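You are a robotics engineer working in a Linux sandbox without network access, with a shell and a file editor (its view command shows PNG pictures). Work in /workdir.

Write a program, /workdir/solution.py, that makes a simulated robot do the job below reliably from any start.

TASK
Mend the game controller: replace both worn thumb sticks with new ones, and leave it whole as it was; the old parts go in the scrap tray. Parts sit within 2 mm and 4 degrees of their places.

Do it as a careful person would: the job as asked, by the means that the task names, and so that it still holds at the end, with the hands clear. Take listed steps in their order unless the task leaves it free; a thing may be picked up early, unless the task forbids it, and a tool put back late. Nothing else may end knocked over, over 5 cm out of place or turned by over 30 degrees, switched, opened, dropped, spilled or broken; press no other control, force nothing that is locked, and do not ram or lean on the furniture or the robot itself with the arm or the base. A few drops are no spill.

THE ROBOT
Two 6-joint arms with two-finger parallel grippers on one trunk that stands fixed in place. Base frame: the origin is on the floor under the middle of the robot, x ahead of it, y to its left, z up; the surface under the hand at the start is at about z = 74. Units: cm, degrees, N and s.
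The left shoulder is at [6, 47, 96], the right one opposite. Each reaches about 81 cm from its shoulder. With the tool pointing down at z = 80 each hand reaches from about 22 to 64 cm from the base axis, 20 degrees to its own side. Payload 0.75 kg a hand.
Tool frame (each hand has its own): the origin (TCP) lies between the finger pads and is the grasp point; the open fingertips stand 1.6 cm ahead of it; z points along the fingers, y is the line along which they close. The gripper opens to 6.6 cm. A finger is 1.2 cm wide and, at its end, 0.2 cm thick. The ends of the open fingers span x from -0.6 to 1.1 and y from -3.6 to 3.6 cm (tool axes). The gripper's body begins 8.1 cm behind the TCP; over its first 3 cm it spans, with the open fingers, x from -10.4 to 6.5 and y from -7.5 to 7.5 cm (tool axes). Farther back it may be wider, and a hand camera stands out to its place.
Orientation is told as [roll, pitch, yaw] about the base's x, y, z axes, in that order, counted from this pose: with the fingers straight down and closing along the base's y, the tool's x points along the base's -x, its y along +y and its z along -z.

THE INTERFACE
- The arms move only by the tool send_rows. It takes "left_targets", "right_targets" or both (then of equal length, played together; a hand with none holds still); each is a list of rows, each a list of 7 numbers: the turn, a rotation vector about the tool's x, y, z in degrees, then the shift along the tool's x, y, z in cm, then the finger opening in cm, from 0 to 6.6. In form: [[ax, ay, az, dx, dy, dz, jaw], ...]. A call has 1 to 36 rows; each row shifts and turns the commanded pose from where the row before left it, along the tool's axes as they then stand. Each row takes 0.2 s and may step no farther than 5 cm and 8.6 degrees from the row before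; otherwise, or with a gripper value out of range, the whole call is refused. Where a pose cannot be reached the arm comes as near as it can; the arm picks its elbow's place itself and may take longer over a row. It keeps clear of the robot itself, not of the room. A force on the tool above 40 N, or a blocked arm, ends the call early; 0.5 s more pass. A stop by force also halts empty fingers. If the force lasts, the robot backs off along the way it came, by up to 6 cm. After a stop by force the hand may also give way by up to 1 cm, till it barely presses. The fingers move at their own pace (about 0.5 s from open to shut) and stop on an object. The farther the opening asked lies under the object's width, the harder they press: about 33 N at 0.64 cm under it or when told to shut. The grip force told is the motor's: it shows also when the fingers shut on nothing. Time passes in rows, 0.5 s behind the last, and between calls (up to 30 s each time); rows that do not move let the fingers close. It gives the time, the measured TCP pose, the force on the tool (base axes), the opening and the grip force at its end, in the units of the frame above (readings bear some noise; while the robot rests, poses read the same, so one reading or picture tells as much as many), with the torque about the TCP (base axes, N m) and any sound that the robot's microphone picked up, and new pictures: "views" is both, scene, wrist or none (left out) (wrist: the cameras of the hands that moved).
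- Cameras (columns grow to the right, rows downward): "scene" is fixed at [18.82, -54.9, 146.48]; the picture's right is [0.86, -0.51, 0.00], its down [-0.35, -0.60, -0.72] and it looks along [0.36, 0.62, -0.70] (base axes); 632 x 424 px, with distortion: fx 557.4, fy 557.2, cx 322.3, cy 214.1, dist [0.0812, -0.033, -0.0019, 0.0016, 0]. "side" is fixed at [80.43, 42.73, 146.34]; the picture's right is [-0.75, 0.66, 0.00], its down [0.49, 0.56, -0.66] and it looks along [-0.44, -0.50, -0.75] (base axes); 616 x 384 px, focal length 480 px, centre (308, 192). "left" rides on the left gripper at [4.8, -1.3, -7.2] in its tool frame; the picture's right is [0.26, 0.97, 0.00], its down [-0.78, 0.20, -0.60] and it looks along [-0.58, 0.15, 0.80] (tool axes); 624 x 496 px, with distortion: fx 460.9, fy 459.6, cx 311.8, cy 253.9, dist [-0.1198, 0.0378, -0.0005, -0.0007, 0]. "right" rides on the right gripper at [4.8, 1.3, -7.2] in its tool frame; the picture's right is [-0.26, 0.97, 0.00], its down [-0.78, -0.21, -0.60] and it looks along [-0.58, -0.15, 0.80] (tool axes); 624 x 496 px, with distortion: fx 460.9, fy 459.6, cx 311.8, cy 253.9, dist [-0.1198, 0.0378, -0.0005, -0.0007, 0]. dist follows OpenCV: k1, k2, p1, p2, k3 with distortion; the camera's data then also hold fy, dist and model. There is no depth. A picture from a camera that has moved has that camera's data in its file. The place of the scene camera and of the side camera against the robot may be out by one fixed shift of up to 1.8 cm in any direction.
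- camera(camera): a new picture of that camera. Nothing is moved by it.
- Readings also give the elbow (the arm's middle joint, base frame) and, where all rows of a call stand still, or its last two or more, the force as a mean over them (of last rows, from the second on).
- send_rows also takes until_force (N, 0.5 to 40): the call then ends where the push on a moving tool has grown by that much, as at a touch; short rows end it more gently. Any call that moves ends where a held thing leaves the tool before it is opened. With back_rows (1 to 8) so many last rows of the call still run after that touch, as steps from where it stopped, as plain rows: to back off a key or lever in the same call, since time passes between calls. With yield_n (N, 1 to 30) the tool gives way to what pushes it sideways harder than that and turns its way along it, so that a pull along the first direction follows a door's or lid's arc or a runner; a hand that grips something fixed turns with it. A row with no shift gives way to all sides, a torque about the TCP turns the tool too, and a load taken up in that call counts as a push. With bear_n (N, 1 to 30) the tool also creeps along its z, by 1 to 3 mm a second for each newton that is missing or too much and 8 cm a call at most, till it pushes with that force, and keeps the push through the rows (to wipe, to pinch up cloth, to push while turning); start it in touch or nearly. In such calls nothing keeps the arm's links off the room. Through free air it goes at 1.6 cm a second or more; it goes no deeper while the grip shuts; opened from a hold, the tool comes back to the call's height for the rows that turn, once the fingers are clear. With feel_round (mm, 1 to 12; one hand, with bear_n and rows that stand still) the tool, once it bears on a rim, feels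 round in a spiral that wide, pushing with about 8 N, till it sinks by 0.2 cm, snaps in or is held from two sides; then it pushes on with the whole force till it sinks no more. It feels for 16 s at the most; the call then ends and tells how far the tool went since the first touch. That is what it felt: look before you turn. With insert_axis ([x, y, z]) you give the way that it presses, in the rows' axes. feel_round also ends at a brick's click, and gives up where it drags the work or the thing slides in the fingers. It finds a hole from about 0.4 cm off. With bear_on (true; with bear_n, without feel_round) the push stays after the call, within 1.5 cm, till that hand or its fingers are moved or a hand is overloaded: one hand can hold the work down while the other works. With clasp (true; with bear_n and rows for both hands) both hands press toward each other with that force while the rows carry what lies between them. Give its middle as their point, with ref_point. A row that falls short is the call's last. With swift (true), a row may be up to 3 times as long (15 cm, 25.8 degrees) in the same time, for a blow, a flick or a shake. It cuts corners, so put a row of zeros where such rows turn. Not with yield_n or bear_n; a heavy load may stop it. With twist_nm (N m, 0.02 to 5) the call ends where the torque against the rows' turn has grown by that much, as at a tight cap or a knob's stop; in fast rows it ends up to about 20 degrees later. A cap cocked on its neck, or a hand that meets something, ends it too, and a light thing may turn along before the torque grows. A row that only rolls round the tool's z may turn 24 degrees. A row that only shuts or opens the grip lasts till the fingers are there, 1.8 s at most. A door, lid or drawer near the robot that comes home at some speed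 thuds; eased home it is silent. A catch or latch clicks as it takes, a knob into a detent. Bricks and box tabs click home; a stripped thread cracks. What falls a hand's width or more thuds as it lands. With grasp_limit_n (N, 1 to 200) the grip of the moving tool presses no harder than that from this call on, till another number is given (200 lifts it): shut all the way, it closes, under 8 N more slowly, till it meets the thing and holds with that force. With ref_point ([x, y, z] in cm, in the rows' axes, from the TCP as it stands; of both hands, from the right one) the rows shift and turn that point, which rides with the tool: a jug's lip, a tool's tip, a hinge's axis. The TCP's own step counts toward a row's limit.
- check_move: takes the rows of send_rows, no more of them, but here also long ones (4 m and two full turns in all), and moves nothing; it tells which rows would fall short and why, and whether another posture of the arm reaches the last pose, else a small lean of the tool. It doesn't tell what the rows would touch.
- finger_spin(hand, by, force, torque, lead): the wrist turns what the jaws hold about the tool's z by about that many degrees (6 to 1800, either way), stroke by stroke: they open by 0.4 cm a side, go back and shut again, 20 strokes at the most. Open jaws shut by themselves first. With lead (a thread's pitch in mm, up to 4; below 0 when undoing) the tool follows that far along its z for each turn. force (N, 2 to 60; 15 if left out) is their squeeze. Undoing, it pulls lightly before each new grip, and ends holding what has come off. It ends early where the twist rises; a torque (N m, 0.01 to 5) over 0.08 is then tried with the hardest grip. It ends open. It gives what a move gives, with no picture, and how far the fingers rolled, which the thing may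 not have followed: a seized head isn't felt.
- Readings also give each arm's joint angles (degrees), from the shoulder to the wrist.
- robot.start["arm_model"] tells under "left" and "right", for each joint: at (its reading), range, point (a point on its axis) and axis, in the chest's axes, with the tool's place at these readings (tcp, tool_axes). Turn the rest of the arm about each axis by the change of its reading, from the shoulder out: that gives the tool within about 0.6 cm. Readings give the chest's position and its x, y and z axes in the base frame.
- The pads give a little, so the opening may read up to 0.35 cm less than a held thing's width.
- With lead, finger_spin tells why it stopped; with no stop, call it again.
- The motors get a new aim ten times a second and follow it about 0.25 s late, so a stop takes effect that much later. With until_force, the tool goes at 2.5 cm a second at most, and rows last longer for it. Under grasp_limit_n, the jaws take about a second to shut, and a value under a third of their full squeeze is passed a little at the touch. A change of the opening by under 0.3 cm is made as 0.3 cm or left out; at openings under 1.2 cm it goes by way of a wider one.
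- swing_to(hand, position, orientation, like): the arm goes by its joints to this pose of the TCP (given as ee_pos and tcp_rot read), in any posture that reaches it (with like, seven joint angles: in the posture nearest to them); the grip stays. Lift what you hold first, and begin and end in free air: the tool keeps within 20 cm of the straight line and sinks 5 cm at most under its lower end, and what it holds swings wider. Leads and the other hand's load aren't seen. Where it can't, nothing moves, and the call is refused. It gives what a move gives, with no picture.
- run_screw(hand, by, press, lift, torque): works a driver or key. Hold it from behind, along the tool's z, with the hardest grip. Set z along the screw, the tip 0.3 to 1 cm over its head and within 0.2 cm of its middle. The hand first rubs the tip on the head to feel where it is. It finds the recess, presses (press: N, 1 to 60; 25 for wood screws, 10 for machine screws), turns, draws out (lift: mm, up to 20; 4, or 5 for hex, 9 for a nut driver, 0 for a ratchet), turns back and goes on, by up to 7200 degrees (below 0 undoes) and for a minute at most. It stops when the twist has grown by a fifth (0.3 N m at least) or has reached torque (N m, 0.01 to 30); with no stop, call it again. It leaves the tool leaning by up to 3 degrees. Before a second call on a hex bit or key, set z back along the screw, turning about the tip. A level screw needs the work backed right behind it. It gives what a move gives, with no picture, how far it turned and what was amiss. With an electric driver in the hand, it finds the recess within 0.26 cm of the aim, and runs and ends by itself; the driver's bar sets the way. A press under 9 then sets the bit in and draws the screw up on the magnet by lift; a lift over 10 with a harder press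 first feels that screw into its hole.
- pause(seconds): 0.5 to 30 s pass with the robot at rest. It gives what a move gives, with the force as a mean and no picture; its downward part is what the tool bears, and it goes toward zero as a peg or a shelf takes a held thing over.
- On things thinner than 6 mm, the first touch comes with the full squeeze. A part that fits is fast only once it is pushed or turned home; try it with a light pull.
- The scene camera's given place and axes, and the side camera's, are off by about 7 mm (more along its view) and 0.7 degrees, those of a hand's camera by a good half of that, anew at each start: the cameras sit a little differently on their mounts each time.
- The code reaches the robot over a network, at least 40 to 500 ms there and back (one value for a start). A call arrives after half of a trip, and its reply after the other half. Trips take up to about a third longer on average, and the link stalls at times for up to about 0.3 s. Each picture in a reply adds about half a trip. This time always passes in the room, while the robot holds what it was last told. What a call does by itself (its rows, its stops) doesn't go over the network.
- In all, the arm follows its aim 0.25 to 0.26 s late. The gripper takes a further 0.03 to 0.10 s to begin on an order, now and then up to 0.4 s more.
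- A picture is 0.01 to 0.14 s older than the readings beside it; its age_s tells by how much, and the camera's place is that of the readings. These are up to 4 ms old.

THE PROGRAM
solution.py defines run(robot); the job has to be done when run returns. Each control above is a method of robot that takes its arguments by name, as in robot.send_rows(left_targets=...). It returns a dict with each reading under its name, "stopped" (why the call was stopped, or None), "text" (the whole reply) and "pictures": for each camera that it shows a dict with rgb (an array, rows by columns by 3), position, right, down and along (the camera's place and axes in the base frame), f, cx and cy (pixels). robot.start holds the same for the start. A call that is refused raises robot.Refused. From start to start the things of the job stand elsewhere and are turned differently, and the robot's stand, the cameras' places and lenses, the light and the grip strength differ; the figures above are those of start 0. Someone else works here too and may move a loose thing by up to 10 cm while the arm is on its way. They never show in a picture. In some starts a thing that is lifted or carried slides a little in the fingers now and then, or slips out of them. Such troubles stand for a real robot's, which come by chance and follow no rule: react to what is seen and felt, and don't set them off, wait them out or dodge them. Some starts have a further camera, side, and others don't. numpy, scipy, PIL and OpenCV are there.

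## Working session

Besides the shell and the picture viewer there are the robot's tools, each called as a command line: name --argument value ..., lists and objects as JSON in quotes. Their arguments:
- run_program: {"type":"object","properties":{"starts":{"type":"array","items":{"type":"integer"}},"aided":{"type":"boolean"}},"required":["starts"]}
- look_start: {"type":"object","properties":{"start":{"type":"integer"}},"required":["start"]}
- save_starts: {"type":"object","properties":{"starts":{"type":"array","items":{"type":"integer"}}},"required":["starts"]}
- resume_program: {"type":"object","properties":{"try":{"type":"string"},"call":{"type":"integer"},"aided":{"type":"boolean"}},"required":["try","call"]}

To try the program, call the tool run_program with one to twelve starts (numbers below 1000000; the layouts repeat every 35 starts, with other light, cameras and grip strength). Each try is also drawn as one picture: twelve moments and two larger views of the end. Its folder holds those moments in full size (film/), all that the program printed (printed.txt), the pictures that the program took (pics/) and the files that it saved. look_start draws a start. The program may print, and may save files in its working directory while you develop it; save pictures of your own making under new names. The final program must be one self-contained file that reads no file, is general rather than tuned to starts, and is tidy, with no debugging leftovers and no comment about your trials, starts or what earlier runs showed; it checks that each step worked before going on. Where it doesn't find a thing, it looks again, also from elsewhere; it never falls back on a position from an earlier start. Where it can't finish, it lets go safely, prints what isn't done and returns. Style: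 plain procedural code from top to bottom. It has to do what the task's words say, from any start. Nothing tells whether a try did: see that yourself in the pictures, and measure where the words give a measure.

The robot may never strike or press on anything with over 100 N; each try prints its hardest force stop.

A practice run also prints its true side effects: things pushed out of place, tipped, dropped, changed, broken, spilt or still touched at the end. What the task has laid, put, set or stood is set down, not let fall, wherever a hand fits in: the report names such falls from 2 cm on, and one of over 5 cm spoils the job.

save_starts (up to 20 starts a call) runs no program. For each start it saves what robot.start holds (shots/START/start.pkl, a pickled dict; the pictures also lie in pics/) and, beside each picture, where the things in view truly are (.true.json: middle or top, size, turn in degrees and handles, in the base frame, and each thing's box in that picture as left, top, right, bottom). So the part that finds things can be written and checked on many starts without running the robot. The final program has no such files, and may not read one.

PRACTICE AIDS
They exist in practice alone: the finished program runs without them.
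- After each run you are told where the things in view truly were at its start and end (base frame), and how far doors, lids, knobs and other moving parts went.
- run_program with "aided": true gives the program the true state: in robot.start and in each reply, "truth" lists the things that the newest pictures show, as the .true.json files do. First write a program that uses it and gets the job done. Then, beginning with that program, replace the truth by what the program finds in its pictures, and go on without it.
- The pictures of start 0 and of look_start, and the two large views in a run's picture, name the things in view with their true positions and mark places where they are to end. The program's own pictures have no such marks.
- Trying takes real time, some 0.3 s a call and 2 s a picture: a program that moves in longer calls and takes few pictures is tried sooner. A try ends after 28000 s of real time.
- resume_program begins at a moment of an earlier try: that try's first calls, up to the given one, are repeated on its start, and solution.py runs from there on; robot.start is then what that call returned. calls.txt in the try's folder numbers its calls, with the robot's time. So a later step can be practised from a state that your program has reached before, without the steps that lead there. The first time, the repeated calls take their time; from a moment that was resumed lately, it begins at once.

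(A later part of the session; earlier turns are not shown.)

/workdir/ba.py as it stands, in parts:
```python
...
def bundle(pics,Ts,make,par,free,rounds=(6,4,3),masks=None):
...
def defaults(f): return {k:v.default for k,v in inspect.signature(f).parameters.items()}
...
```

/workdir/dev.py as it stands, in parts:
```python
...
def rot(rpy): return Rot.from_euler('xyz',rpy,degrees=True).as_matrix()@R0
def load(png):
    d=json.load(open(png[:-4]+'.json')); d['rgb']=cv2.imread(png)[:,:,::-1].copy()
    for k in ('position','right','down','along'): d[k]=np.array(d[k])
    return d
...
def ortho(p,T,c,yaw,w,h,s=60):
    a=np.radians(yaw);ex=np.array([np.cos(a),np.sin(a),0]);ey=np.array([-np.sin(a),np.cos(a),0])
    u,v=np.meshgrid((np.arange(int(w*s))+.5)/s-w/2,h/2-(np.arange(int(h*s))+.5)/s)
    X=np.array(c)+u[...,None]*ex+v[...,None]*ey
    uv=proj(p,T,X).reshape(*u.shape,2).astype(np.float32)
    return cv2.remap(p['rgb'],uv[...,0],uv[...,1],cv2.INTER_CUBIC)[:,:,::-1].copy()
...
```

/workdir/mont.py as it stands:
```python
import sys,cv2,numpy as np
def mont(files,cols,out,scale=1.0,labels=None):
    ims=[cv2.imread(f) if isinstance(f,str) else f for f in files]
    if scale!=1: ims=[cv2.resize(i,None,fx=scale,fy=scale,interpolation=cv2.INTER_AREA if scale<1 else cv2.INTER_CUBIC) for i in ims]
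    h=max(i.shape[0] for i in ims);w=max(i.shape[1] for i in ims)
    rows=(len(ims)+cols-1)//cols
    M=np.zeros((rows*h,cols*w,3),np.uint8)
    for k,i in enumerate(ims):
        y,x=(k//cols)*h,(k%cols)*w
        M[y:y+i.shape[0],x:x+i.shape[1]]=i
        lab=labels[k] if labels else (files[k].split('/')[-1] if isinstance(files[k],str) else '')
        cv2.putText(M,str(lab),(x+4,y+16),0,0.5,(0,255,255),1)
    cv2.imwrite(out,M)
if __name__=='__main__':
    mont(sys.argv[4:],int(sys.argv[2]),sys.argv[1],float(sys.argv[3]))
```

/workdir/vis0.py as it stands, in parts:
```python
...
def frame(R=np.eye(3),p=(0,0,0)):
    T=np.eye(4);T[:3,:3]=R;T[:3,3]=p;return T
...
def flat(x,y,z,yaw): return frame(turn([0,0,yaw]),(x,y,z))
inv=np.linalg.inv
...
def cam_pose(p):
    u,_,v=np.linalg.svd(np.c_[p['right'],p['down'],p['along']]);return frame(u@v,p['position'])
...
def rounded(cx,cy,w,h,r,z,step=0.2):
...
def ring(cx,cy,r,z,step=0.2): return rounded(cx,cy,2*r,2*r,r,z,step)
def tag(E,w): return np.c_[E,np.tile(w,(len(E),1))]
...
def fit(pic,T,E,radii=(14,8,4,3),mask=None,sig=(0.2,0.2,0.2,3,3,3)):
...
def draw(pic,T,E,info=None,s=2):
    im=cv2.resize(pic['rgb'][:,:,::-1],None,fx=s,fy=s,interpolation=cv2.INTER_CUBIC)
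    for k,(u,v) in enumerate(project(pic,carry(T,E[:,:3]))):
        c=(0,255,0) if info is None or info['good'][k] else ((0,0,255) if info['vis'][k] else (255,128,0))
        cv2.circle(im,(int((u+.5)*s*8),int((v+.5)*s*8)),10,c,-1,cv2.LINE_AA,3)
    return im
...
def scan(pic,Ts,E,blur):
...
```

View /workdir/v/a.png

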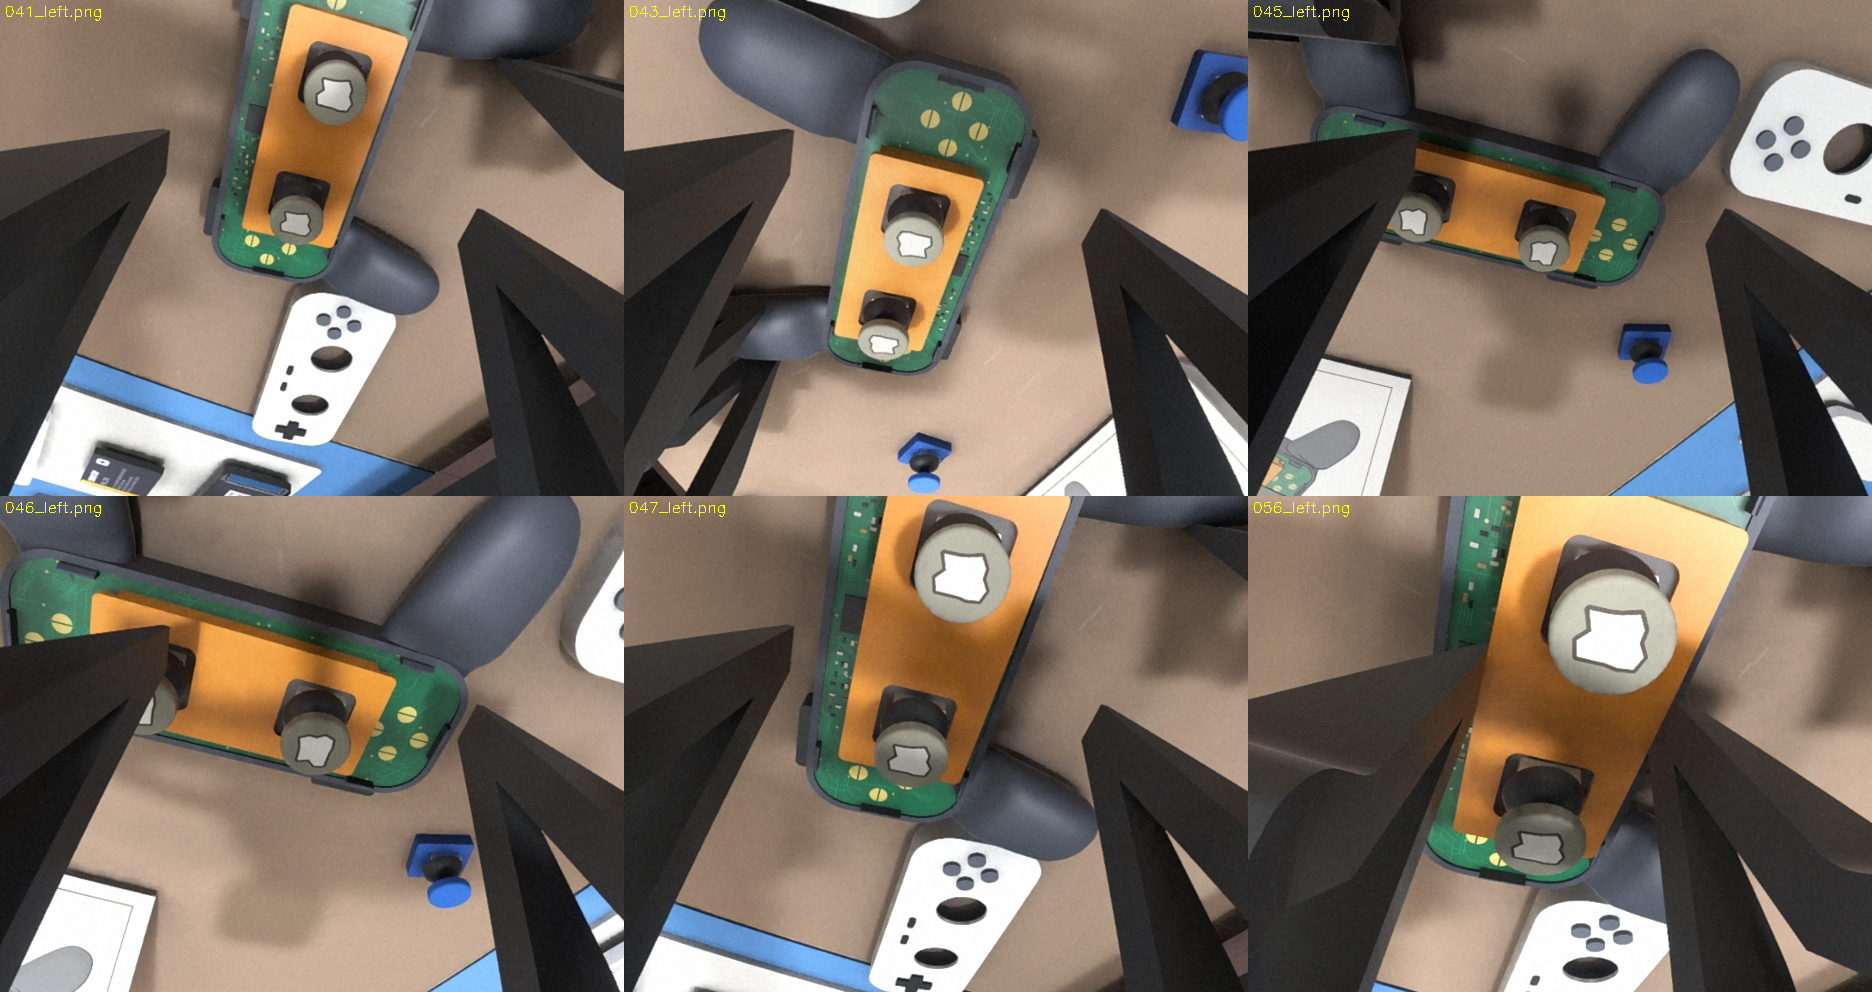

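View /workdir/v/b.png

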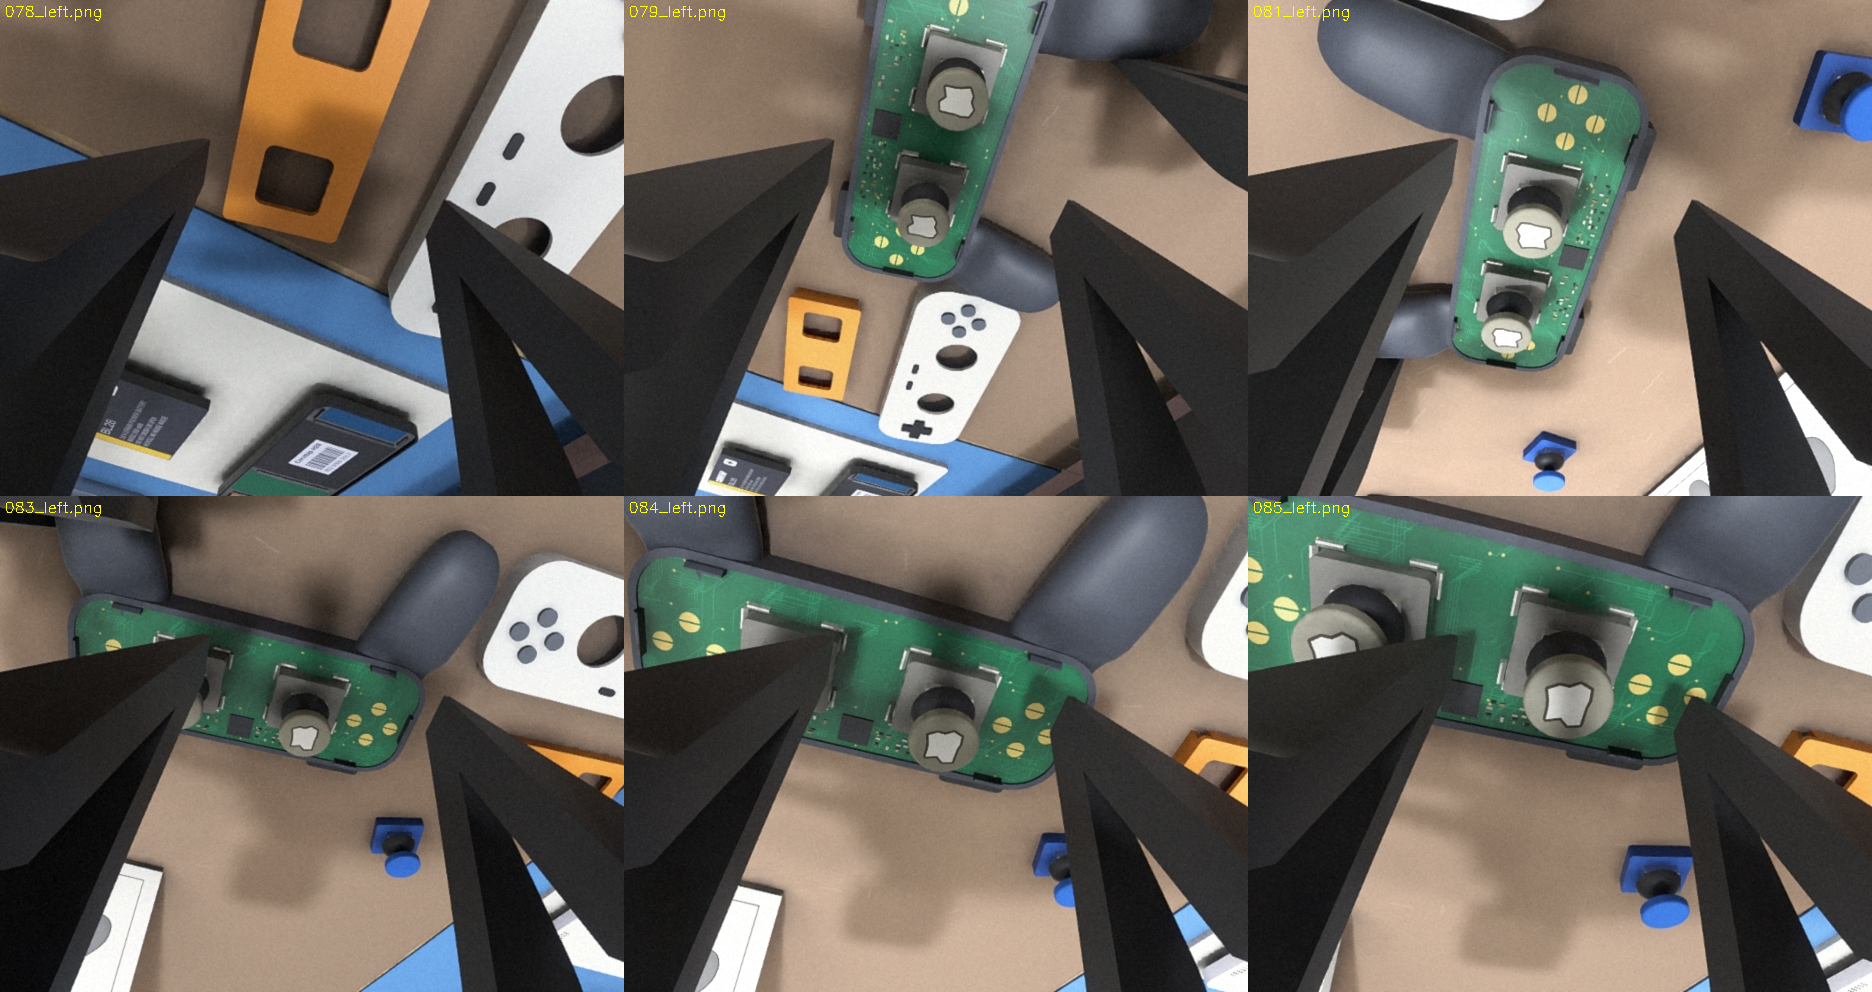

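```bash
cd /workdir && cat > t6.py <<'E'
from ba import *
R='runs/009_start32/'
st=pickle.load(open(R+'state.pkl','rb'));W=st['W']
print(W.round(2)); 
p=load(R+'pics/079_left.png');print({k:v for k,v in p.items() if k!='rgb'})
print(st['camf']['left'].round(3))
print(open(R+'calls.txt').read()[-1500:])
E
python3 t6.py; tail -30 runs/009_start32/printed.txt | cut -c1-250
```

```text
[[ 0.2   0.98 -0.06 37.87]
 [-0.98  0.2  -0.01  3.35]
 [ 0.    0.06  1.   74.11]
 [ 0.    0.    0.    1.  ]]
{'position': array([39.62, -2.55, 91.76]), 'right': array([-0.897, -0.439, -0.058]), 'down': array([-0.386,  0.71 ,  0.589]), 'along': array([-0.217,  0.55 , -0.806]), 'f': 460.9, 'cx': 311.8, 'cy': 253.9, 'fy': 459.6, 'dist': [-0.1198, 0.0378, -0.0005, -0.0007, 0], 'model': 'radial', 'age_s': 0.023}
[[ 0.263  0.965  0.005  0.269]
 [-0.773  0.214 -0.598 -1.312]
 [-0.578  0.154  0.802  9.638]
 [ 0.     0.     0.     1.   ]]
1 2.7 s send_rows
2 4.9 s send_rows
3 4.9 s camera
4 6.8 s send_rows
5 6.8 s camera
6 8.5 s send_rows
7 9.5 s send_rows
8 10.4 s send_rows
9 12.2 s send_rows
10 13.5 s send_rows
11 16.5 s send_rows
12 16.5 s camera
13 17.7 s send_rows
14 18.6 s send_rows
15 18.7 s camera
16 20.3 s send_rows
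17 21.3 s send_rows
18 22.2 s send_rows
19 23.2 s send_rows
20 24.1 s send_rows
21 24.2 s camera
22 26.0 s send_rows
23 27.0 s send_rows
24 27.9 s send_rows
25 28.9 s send_rows
26 28.9 s camera
27 30.5 s send_rows
28 32.7 s send_rows
29 34.3 s send_rows
30 36.4 s send_rows
31 36.4 s camera
32 37.8 s send_rows
33 39.0 s send_rows
34 39.0 s camera
35 41.4 s send_rows
36 46.8 s send_rows
37 50.0 s send_rows
38 51.4 s send_rows
39 54.6 s send_rows
40 56.0 s send_rows
41 56.9 s send_rows
42 57.9 s send_rows
43 58.8 s send_rows
44 59.8 s send_rows
45 59.8 s camera
46 61.6 s send_rows
47 62.6 s send_rows
48 63.5 s send_rows
49 64.6 s send_rows
50 65.5 s send_rows
51 66.5 s send_rows
52 67.4 s send_rows
53 68.4 s send_rows
54 69.4 s send_rows
55 70.3 s send_rows
56 71.3 s send_rows
57 71.3 s camera
58 72.3 s send_rows
59 74.3 s send_rows
60 75.8 s send_rows
61 78.1 s send_rows
62 78.2 s camera
63 80.0 s send_rows
64 81.1 s send_rows
65 81.2 s camera
66 83.6 s send_rows
67 89.0 s send_rows
68 92.2 s send_rows
69 93.5 s send_rows
70 94.5 s send_rows

     holder [34.47, -3.48, 76.45] [-0.5, -0.3, 0.1]
41 pull left aim [37.4   3.71 78.95] at [36.97, 4.07, 77.64] [-2.6, -1.6, 101.6] F [1.4, -2.1, -4.2] jaw 3.6 27.1 t 65.5  
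     holder [34.46, -3.48, 76.45] [-1.9, -1.2, -0.6]
42 pull left aim [37.4   3.71 79.45] at [36.93, 4.09, 78.1] [-2.6, -1.7, 101.6] F [1.9, -2.7, -4.3] jaw 3.6 26.9 t 66.5  
     holder [34.46, -3.48, 76.45] [0.4, 0.9, -0.1]
43 pull left aim [37.4   3.71 79.95] at [36.97, 4.05, 78.67] [-2.7, -1.5, 101.6] F [3.7, -5.4, -3.2] jaw 3.6 27.0 t 67.4  
     holder [34.46, -3.48, 76.45] [-1.1, -0.3, 0.1]
44 pull left aim [37.4   3.71 80.45] at [36.97, 4.11, 79.02] [-2.7, -1.6, 101.7] F [1.5, -2.9, -3.2] jaw 3.6 27.1 t 68.4  
     holder [34.46, -3.48, 76.45] [0.1, 0.3, -0.3]
45 pull left aim [37.4   3.71 80.95] at [36.92, 4.21, 79.51] [-2.6, -1.8, 101.7] F [0.5, -1.2, -4.6] jaw 3.6 27.0 t 69.4  
     holder [34.47, -3.48, 76.45] [-0.9, 0.2, 0.0]
46 pull left aim [37.4   3.71 81.45] at [36.93, 4.22, 80.01] [-2.6, -1.8, 101.7] F [0.6, -1.1, -4.8] jaw 3.6 26.8 t 70.3  
     holder [34.47, -3.48, 76.45] [-0.2, 0.1, 0.4]
47 pull left aim [37.4   3.71 81.95] at [36.95, 4.21, 80.6] [-2.7, -1.6, 101.7] F [1.8, -3.0, -3.9] jaw 3.6 27.1 t 71.3  
     holder [34.47, -3.48, 76.45] [-0.7, 0.0, 0.2]
   TRUTH game controller [35.2, 4.1, 75.1] -74.0 1 [74.0, 76.3]
   TRUTH stick retainer [37.2, 4.9, 79.3] -76.0 2 [78.7, 79.9]
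48  left aim [36.95  4.21 82.06] at [36.61, 4.72, 80.8] [-2.0, -3.4, 101.8] F [1.7, -3.4, -3.8] jaw 3.6 26.7 t 72.3  
49  left aim [36.7  18.79 80.07] at [36.43, 19.01, 79.73] [-2.9, -0.9, 102.0] F [4.2, -5.1, -2.7] jaw 3.6 27.2 t 74.3  
50  left aim [36.7  18.79 76.67] at [36.72, 18.72, 77.26] [-3.6, 0.1, 101.5] F [1.4, -0.1, 2.1] jaw 3.6 26.7 t 75.8  
51 touch left aim [36.7  18.79 74.67] at [36.68, 18.76, 75.78] [-3.4, 0.0, 101.5] F [2.5, -1.8, -0.5] jaw 3.6 27.0 t 78.1 stopped in row 9 (left hand): the force on the tool changed by as much as was asked; the commanded pose now lies on the row's li
   TRUTH stick retainer [36.8, 19.5, 74.5] -76.0 1 [74.0, 75.0]
52  left aim [36.68 18.76 75.78] at [36.54, 18.88, 75.71] [-3.3, -0.2, 101.5] F [2.8, -2.3, -0.7] jaw 5.02 0.0 t 80.0  
53  left aim [36.68 18.76 80.78] at [36.21, 19.21, 79.93] [-2.8, -1.1, 101.9] F [0.4, -0.4, -4.2] jaw 5.02 0.0 t 81.1  
   TRUTH stick retainer [36.8, 19.5, 74.4] -76.0 0 [74.0, 74.8]
54  left aim [37.57  1.66 84.65] at [37.68, 2.09, 84.5] [-3.2, -0.4, 101.3] F [-5.0, 8.4, 0.4] jaw 5.02 0.0 t 83.6  
55  left aim [36.2   8.8  83.63] at [35.9, 8.99, 82.81] [2.9, 0.7, -78.4] F [4.6, -7.5, -2.3] jaw 5.02 0.0 t 89.0  
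56  left aim [33.69  2.55 84.43] at [33.68, 3.23, 84.4] [0.9, -3.1, 10.9] F [-6.8, 12.7, 1.4] jaw 5.02 0.1 t 92.2  
57  left aim [36.86  3.17 80.62] at [36.72, 3.58, 80.79] [0.6, -3.2, 11.0] F [-8.5, 12.6, 5.3] jaw 5.02 0.1 t 93.5  
58  left aim [37.12  5.57 80.15] at [36.89, 5.89, 79.1] [1.2, -2.8, 11.3] F [4.7, -8.4, -4.0] jaw 5.02 0.0 t 94.5  
```

```bash
cd /workdir && cat > t6.py <<'E'
from ba import *
R='runs/009_start32/'
st=pickle.load(open(R+'state.pkl','rb'));W=st['W']
s0=pickle.load(open('shots/32/start.pkl','rb'))
TIP=frame(p=(0.36,0,1.55))
rd=frame(rot(s0['left_tcp_rot']),s0['left_ee_pos'])
mount=inv(rd)@cam_pose(s0['pictures']['left'])
def camw(p): return cam_pose(p)@inv(mount)@TIP@inv(st['camf']['left'])
def body_edges(w=13.3,h=4.7,r=1.3,z=1.4,dx=5.29,dy=0.2,s=0.8,pr=0.27,pz=1.3,cx=0,cy=1.6,cw=0.9,ch=0.9,cz=1.4):
    pads=np.concatenate([ring(e*dx+a*s,dy+b*s,pr,pz,0.15) for e in(-1,1) for a,b in ((1,0),(-1,0),(0,1),(0,-1))])
    return np.r_[tag(rounded(0,0,w,h,r,z),[.6,-1,.4]),tag(pads,[-1,0,0]),tag(rounded(cx,cy,cw,ch,0.02,cz),[-.6,1,-.4])]
if __name__=='__main__':
    pics=[load(R+'pics/0%d_left.png'%k) for k in (79,81,83,84,85)]
    E=body_edges();Ts=[]
    for p in pics:
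        T0=inv(camw(p))@W;g=np.arange(-2,2.1,0.2)
        C=[T0@flat(x,y,0,2) for x in g for y in g]
        Ts.append(fit(p,C[np.argmax(scan(p,C,E[::2],3))],E,(14,8,4))[0])
    par=defaults(body_edges)
    par,Ts=bundle(pics,Ts,body_edges,par,[k for k in par if k not in('dx','pz')])
    mont([draw(p,T,body_edges(**par),None,1) for p,T in zip(pics,Ts)],3,'v/a.png')
    ims=[ortho(pics[k],inv(Ts[k]),[0,0,1.3],0,15,6,60) for k in range(5)]
    for i in ims:
        for x in range(-7,8):
            for y in range(-2,3): cv2.circle(i,(int((x+7.5)*60),int((3-y)*60)),2,(0,255,0) if x and y else (0,0,255),-1)
    mont(ims,2,'v/b.png')
    pickle.dump(Ts,open('v/Ts.pkl','wb'))
E
python3 t6.py
```

```text
Traceback (most recent call last):
  File "/workdir/t6.py", line 20, in <module>
    par,Ts=bundle(pics,Ts,body_edges,par,[k for k in par if k not in('dx','pz')])
           ~~~~~~^^^^^^^^^^^^^^^^^^^^^^^^^^^^^^^^^^^^^^^^^^^^^^^^^^^^^^^^^^^^^^^^
  File "/workdir/ba.py", line 20, in bundle
    D.append((E1[:,:3]-E0[:,:3])/e)
              ~~~~~~~~^~~~~~~~~
ValueError: operands could not be broadcast together with shapes (282,3) (280,3) 
```

View /workdir/v/b.png

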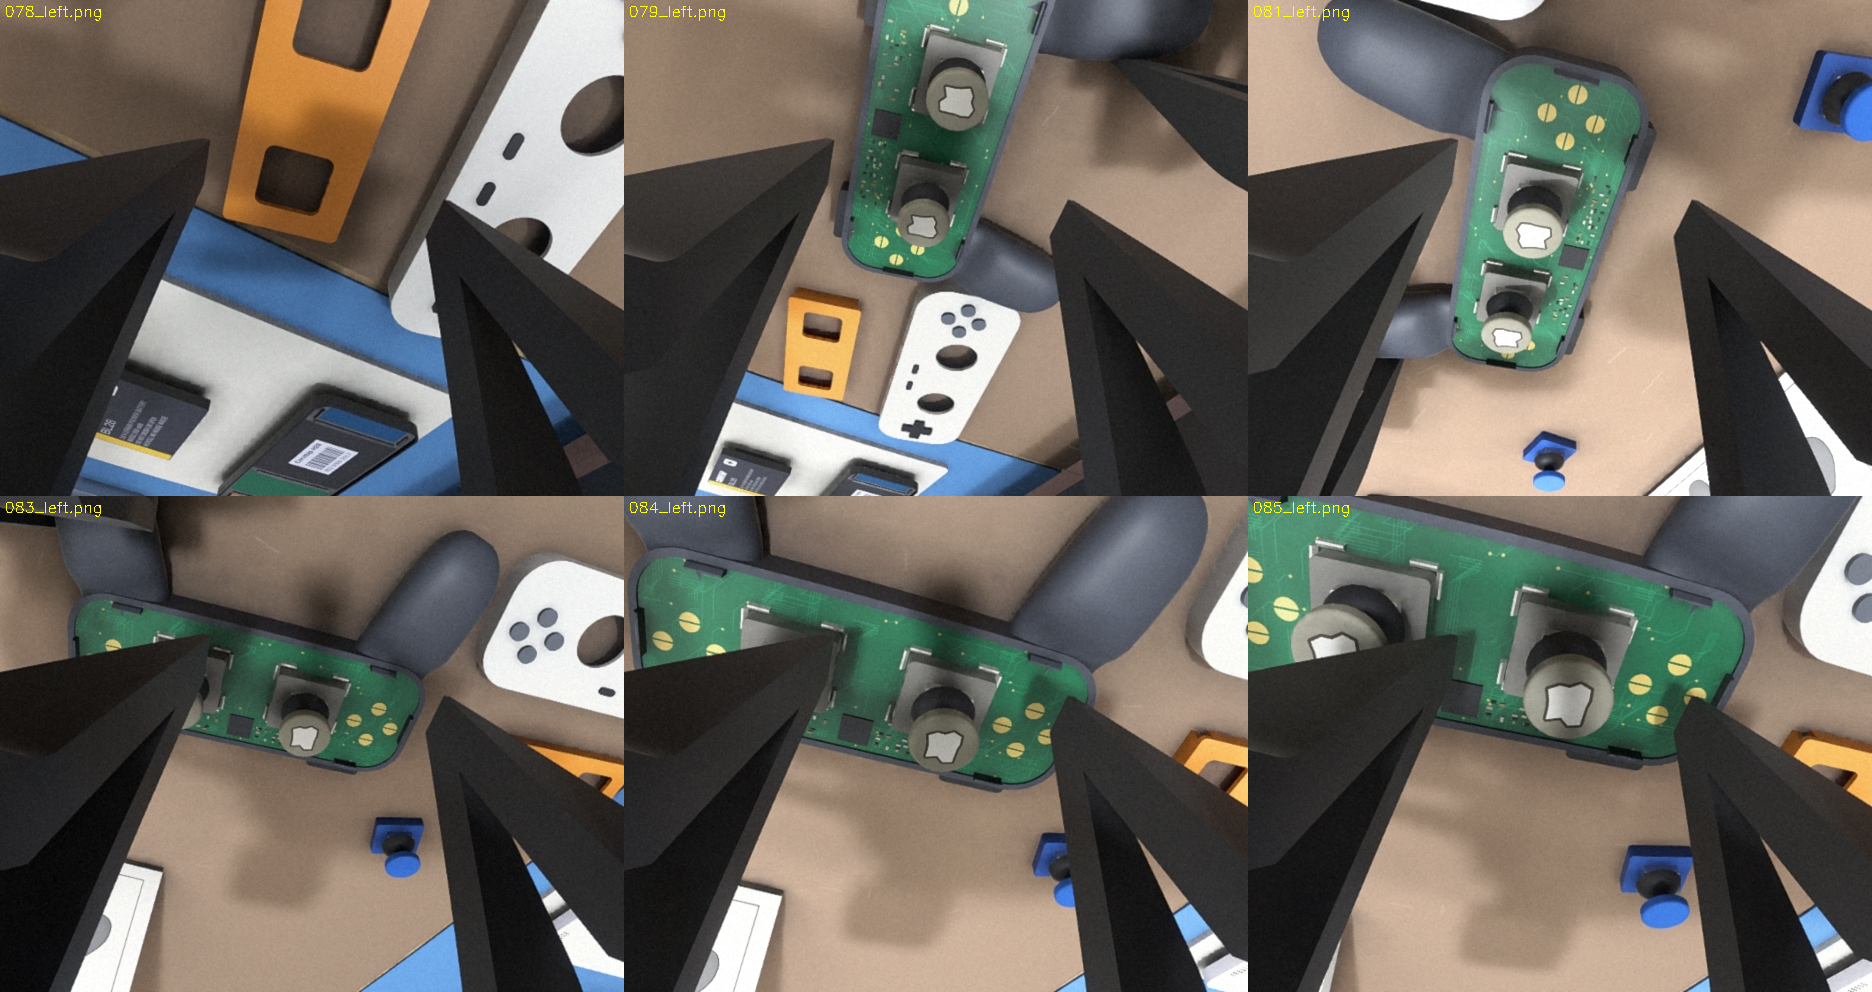

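```bash
cd /workdir && sed -i 's/w=13.3,h=4.7,r=1.3,/w=13.33,h=4.73,r=1.301,/; s/cw=0.9,ch=0.9/cw=0.91,ch=0.91/' t6.py && python3 t6.py
```

```text
{'w': 13.447, 'h': 4.886, 'r': 1.339, 'z': 1.371, 'dy': 0.197, 's': 0.798, 'pr': 0.312, 'cx': -0.001, 'cy': 1.685, 'cw': 0.989, 'ch': 0.99, 'cz': 1.37} 0.119
{'w': 13.457, 'h': 4.891, 'r': 1.349, 'z': 1.372, 'dy': 0.197, 's': 0.799, 'pr': 0.315, 'cx': 0.0, 'cy': 1.688, 'cw': 0.988, 'ch': 0.99, 'cz': 1.374} 0.094
{'w': 13.459, 'h': 4.892, 'r': 1.352, 'z': 1.373, 'dy': 0.197, 's': 0.799, 'pr': 0.315, 'cx': 0.0, 'cy': 1.688, 'cw': 0.989, 'ch': 0.99, 'cz': 1.374} 0.09
```

View /workdir/v/b.png

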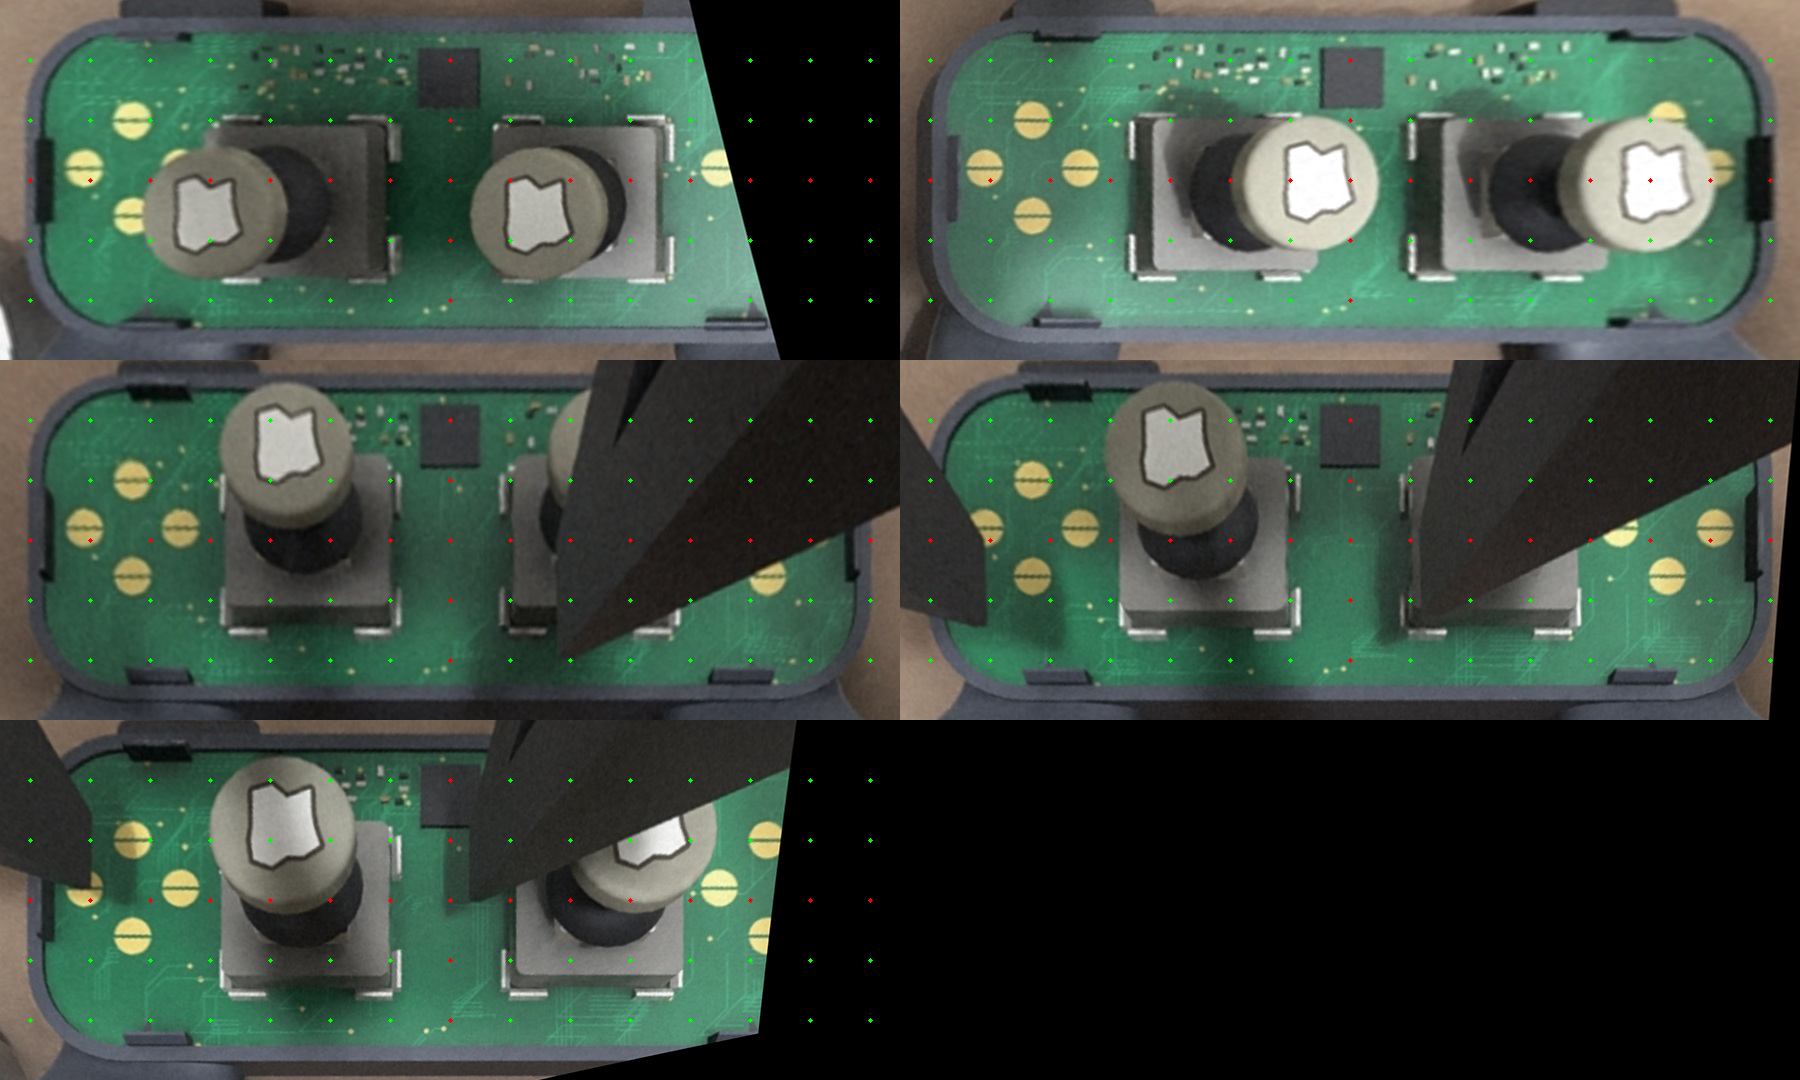

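```bash
cd /workdir && R=runs/003_start0/pics; python3 mont.py v/a.png 2 1.4 $R/009_left.png $R/011_left.png $R/012_left.png $R/013_left.png; python3 - <<'E'
import json
for t in json.load(open('/workdir/shots/0/pics/000_scene.true.json')) if isinstance(json.load(open('/workdir/shots/0/pics/000_scene.true.json')),list) else [json.load(open('/workdir/shots/0/pics/000_scene.true.json'))]: print(str(t)[:2500])
E
```

```text
{'time_s': 0.0, 'things': [{'name': 'game controller', 'centre': [40.0, 9.0, 75.1], 'size': [14.9, 11.0, 2.1], 'yaw': -131.0, 'tilt': 0, 'foot_top_z': [74.0, 76.1], 'box': [208, 211, 290, 284]}, {'name': 'new thumb stick', 'centre': [52.6, 27.0, 75.3], 'size': [2.6, 2.4, 2.5], 'yaw': -88.0, 'tilt': 0, 'foot_top_z': [74.0, 76.5], 'box': [263, 157, 279, 175]}, {'name': 'new thumb stick', 'centre': [59.1, 6.4, 75.3], 'size': [2.6, 2.4, 2.5], 'yaw': -71.0, 'tilt': 0, 'foot_top_z': [74.0, 76.5], 'box': [344, 207, 362, 227]}, {'name': 'stick retainer', 'centre': [41.6, 7.6, 75.7], 'size': [8.3, 3.7, 0.8], 'yaw': -131.0, 'tilt': 0, 'foot_top_z': [75.3, 76.1]}, {'name': 'controller faceplate', 'centre': [41.8, 7.4, 76.1], 'size': [14.0, 5.4, 1.3], 'yaw': -131.0, 'tilt': 0, 'foot_top_z': [75.4, 76.7], 'box': [239, 213, 288, 278]}, {'name': 'worn thumb stick', 'centre': [43.1, 9.4, 76.6], 'size': [2.6, 2.4, 2.5], 'yaw': -131.0, 'tilt': 0, 'foot_top_z': [75.3, 77.8], 'box': [260, 223, 273, 237]}, {'name': 'worn thumb stick', 'centre': [40.1, 5.9, 76.6], 'size': [2.6, 2.4, 2.5], 'yaw': -131.0, 'tilt': 0, 'foot_top_z': [75.3, 77.8], 'box': [253, 242, 266, 256]}, {'name': 'scrap', 'top': [53.8, -22.0, 74.4], 'size': [12.4, 12.4], 'yaw': -90.0}, {'name': 'phone frame', 'centre': [37.6, 41.0, 75.4], 'size': [12.3, 5.7, 0.6], 'yaw': -90.0, 'tilt': 0, 'foot_top_z': [75.1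, 75.7], 'box': [174, 134, 180, 143]}, {'name': 'flat battery', 'centre': [46.8, 41.0, 75.4], 'size': [5.7, 5.3, 0.5], 'yaw': -90.0, 'tilt': 0, 'foot_top_z': [75.1, 75.6], 'box': [205, 126, 234, 149]}, {'name': 'large parts rest', 'centre': [46.8, 41.0, 74.9], 'size': [16.0, 27.0, 1.8], 'yaw': -90.0, 'tilt': 0, 'foot_top_z': [74.0, 75.8], 'box': [155, 105, 290, 183]}, {'name': 'phone back shell', 'centre': [56.0, 41.0, 75.5], 'size': [12.6, 6.0, 0.8], 'yaw': -90.0, 'tilt': 0, 'foot_top_z': [75.1, 75.9], 'box': [233, 106, 280, 144]}, {'name': 'scrap tray', 'centre': [53.8, -22.0, 75.4], 'size': [13.0, 13.0, 2.8], 'yaw': -90.0, 'tilt': 0, 'foot_top_z': [74.0, 76.8], 'box': [367, 291, 493, 403]}]}
```

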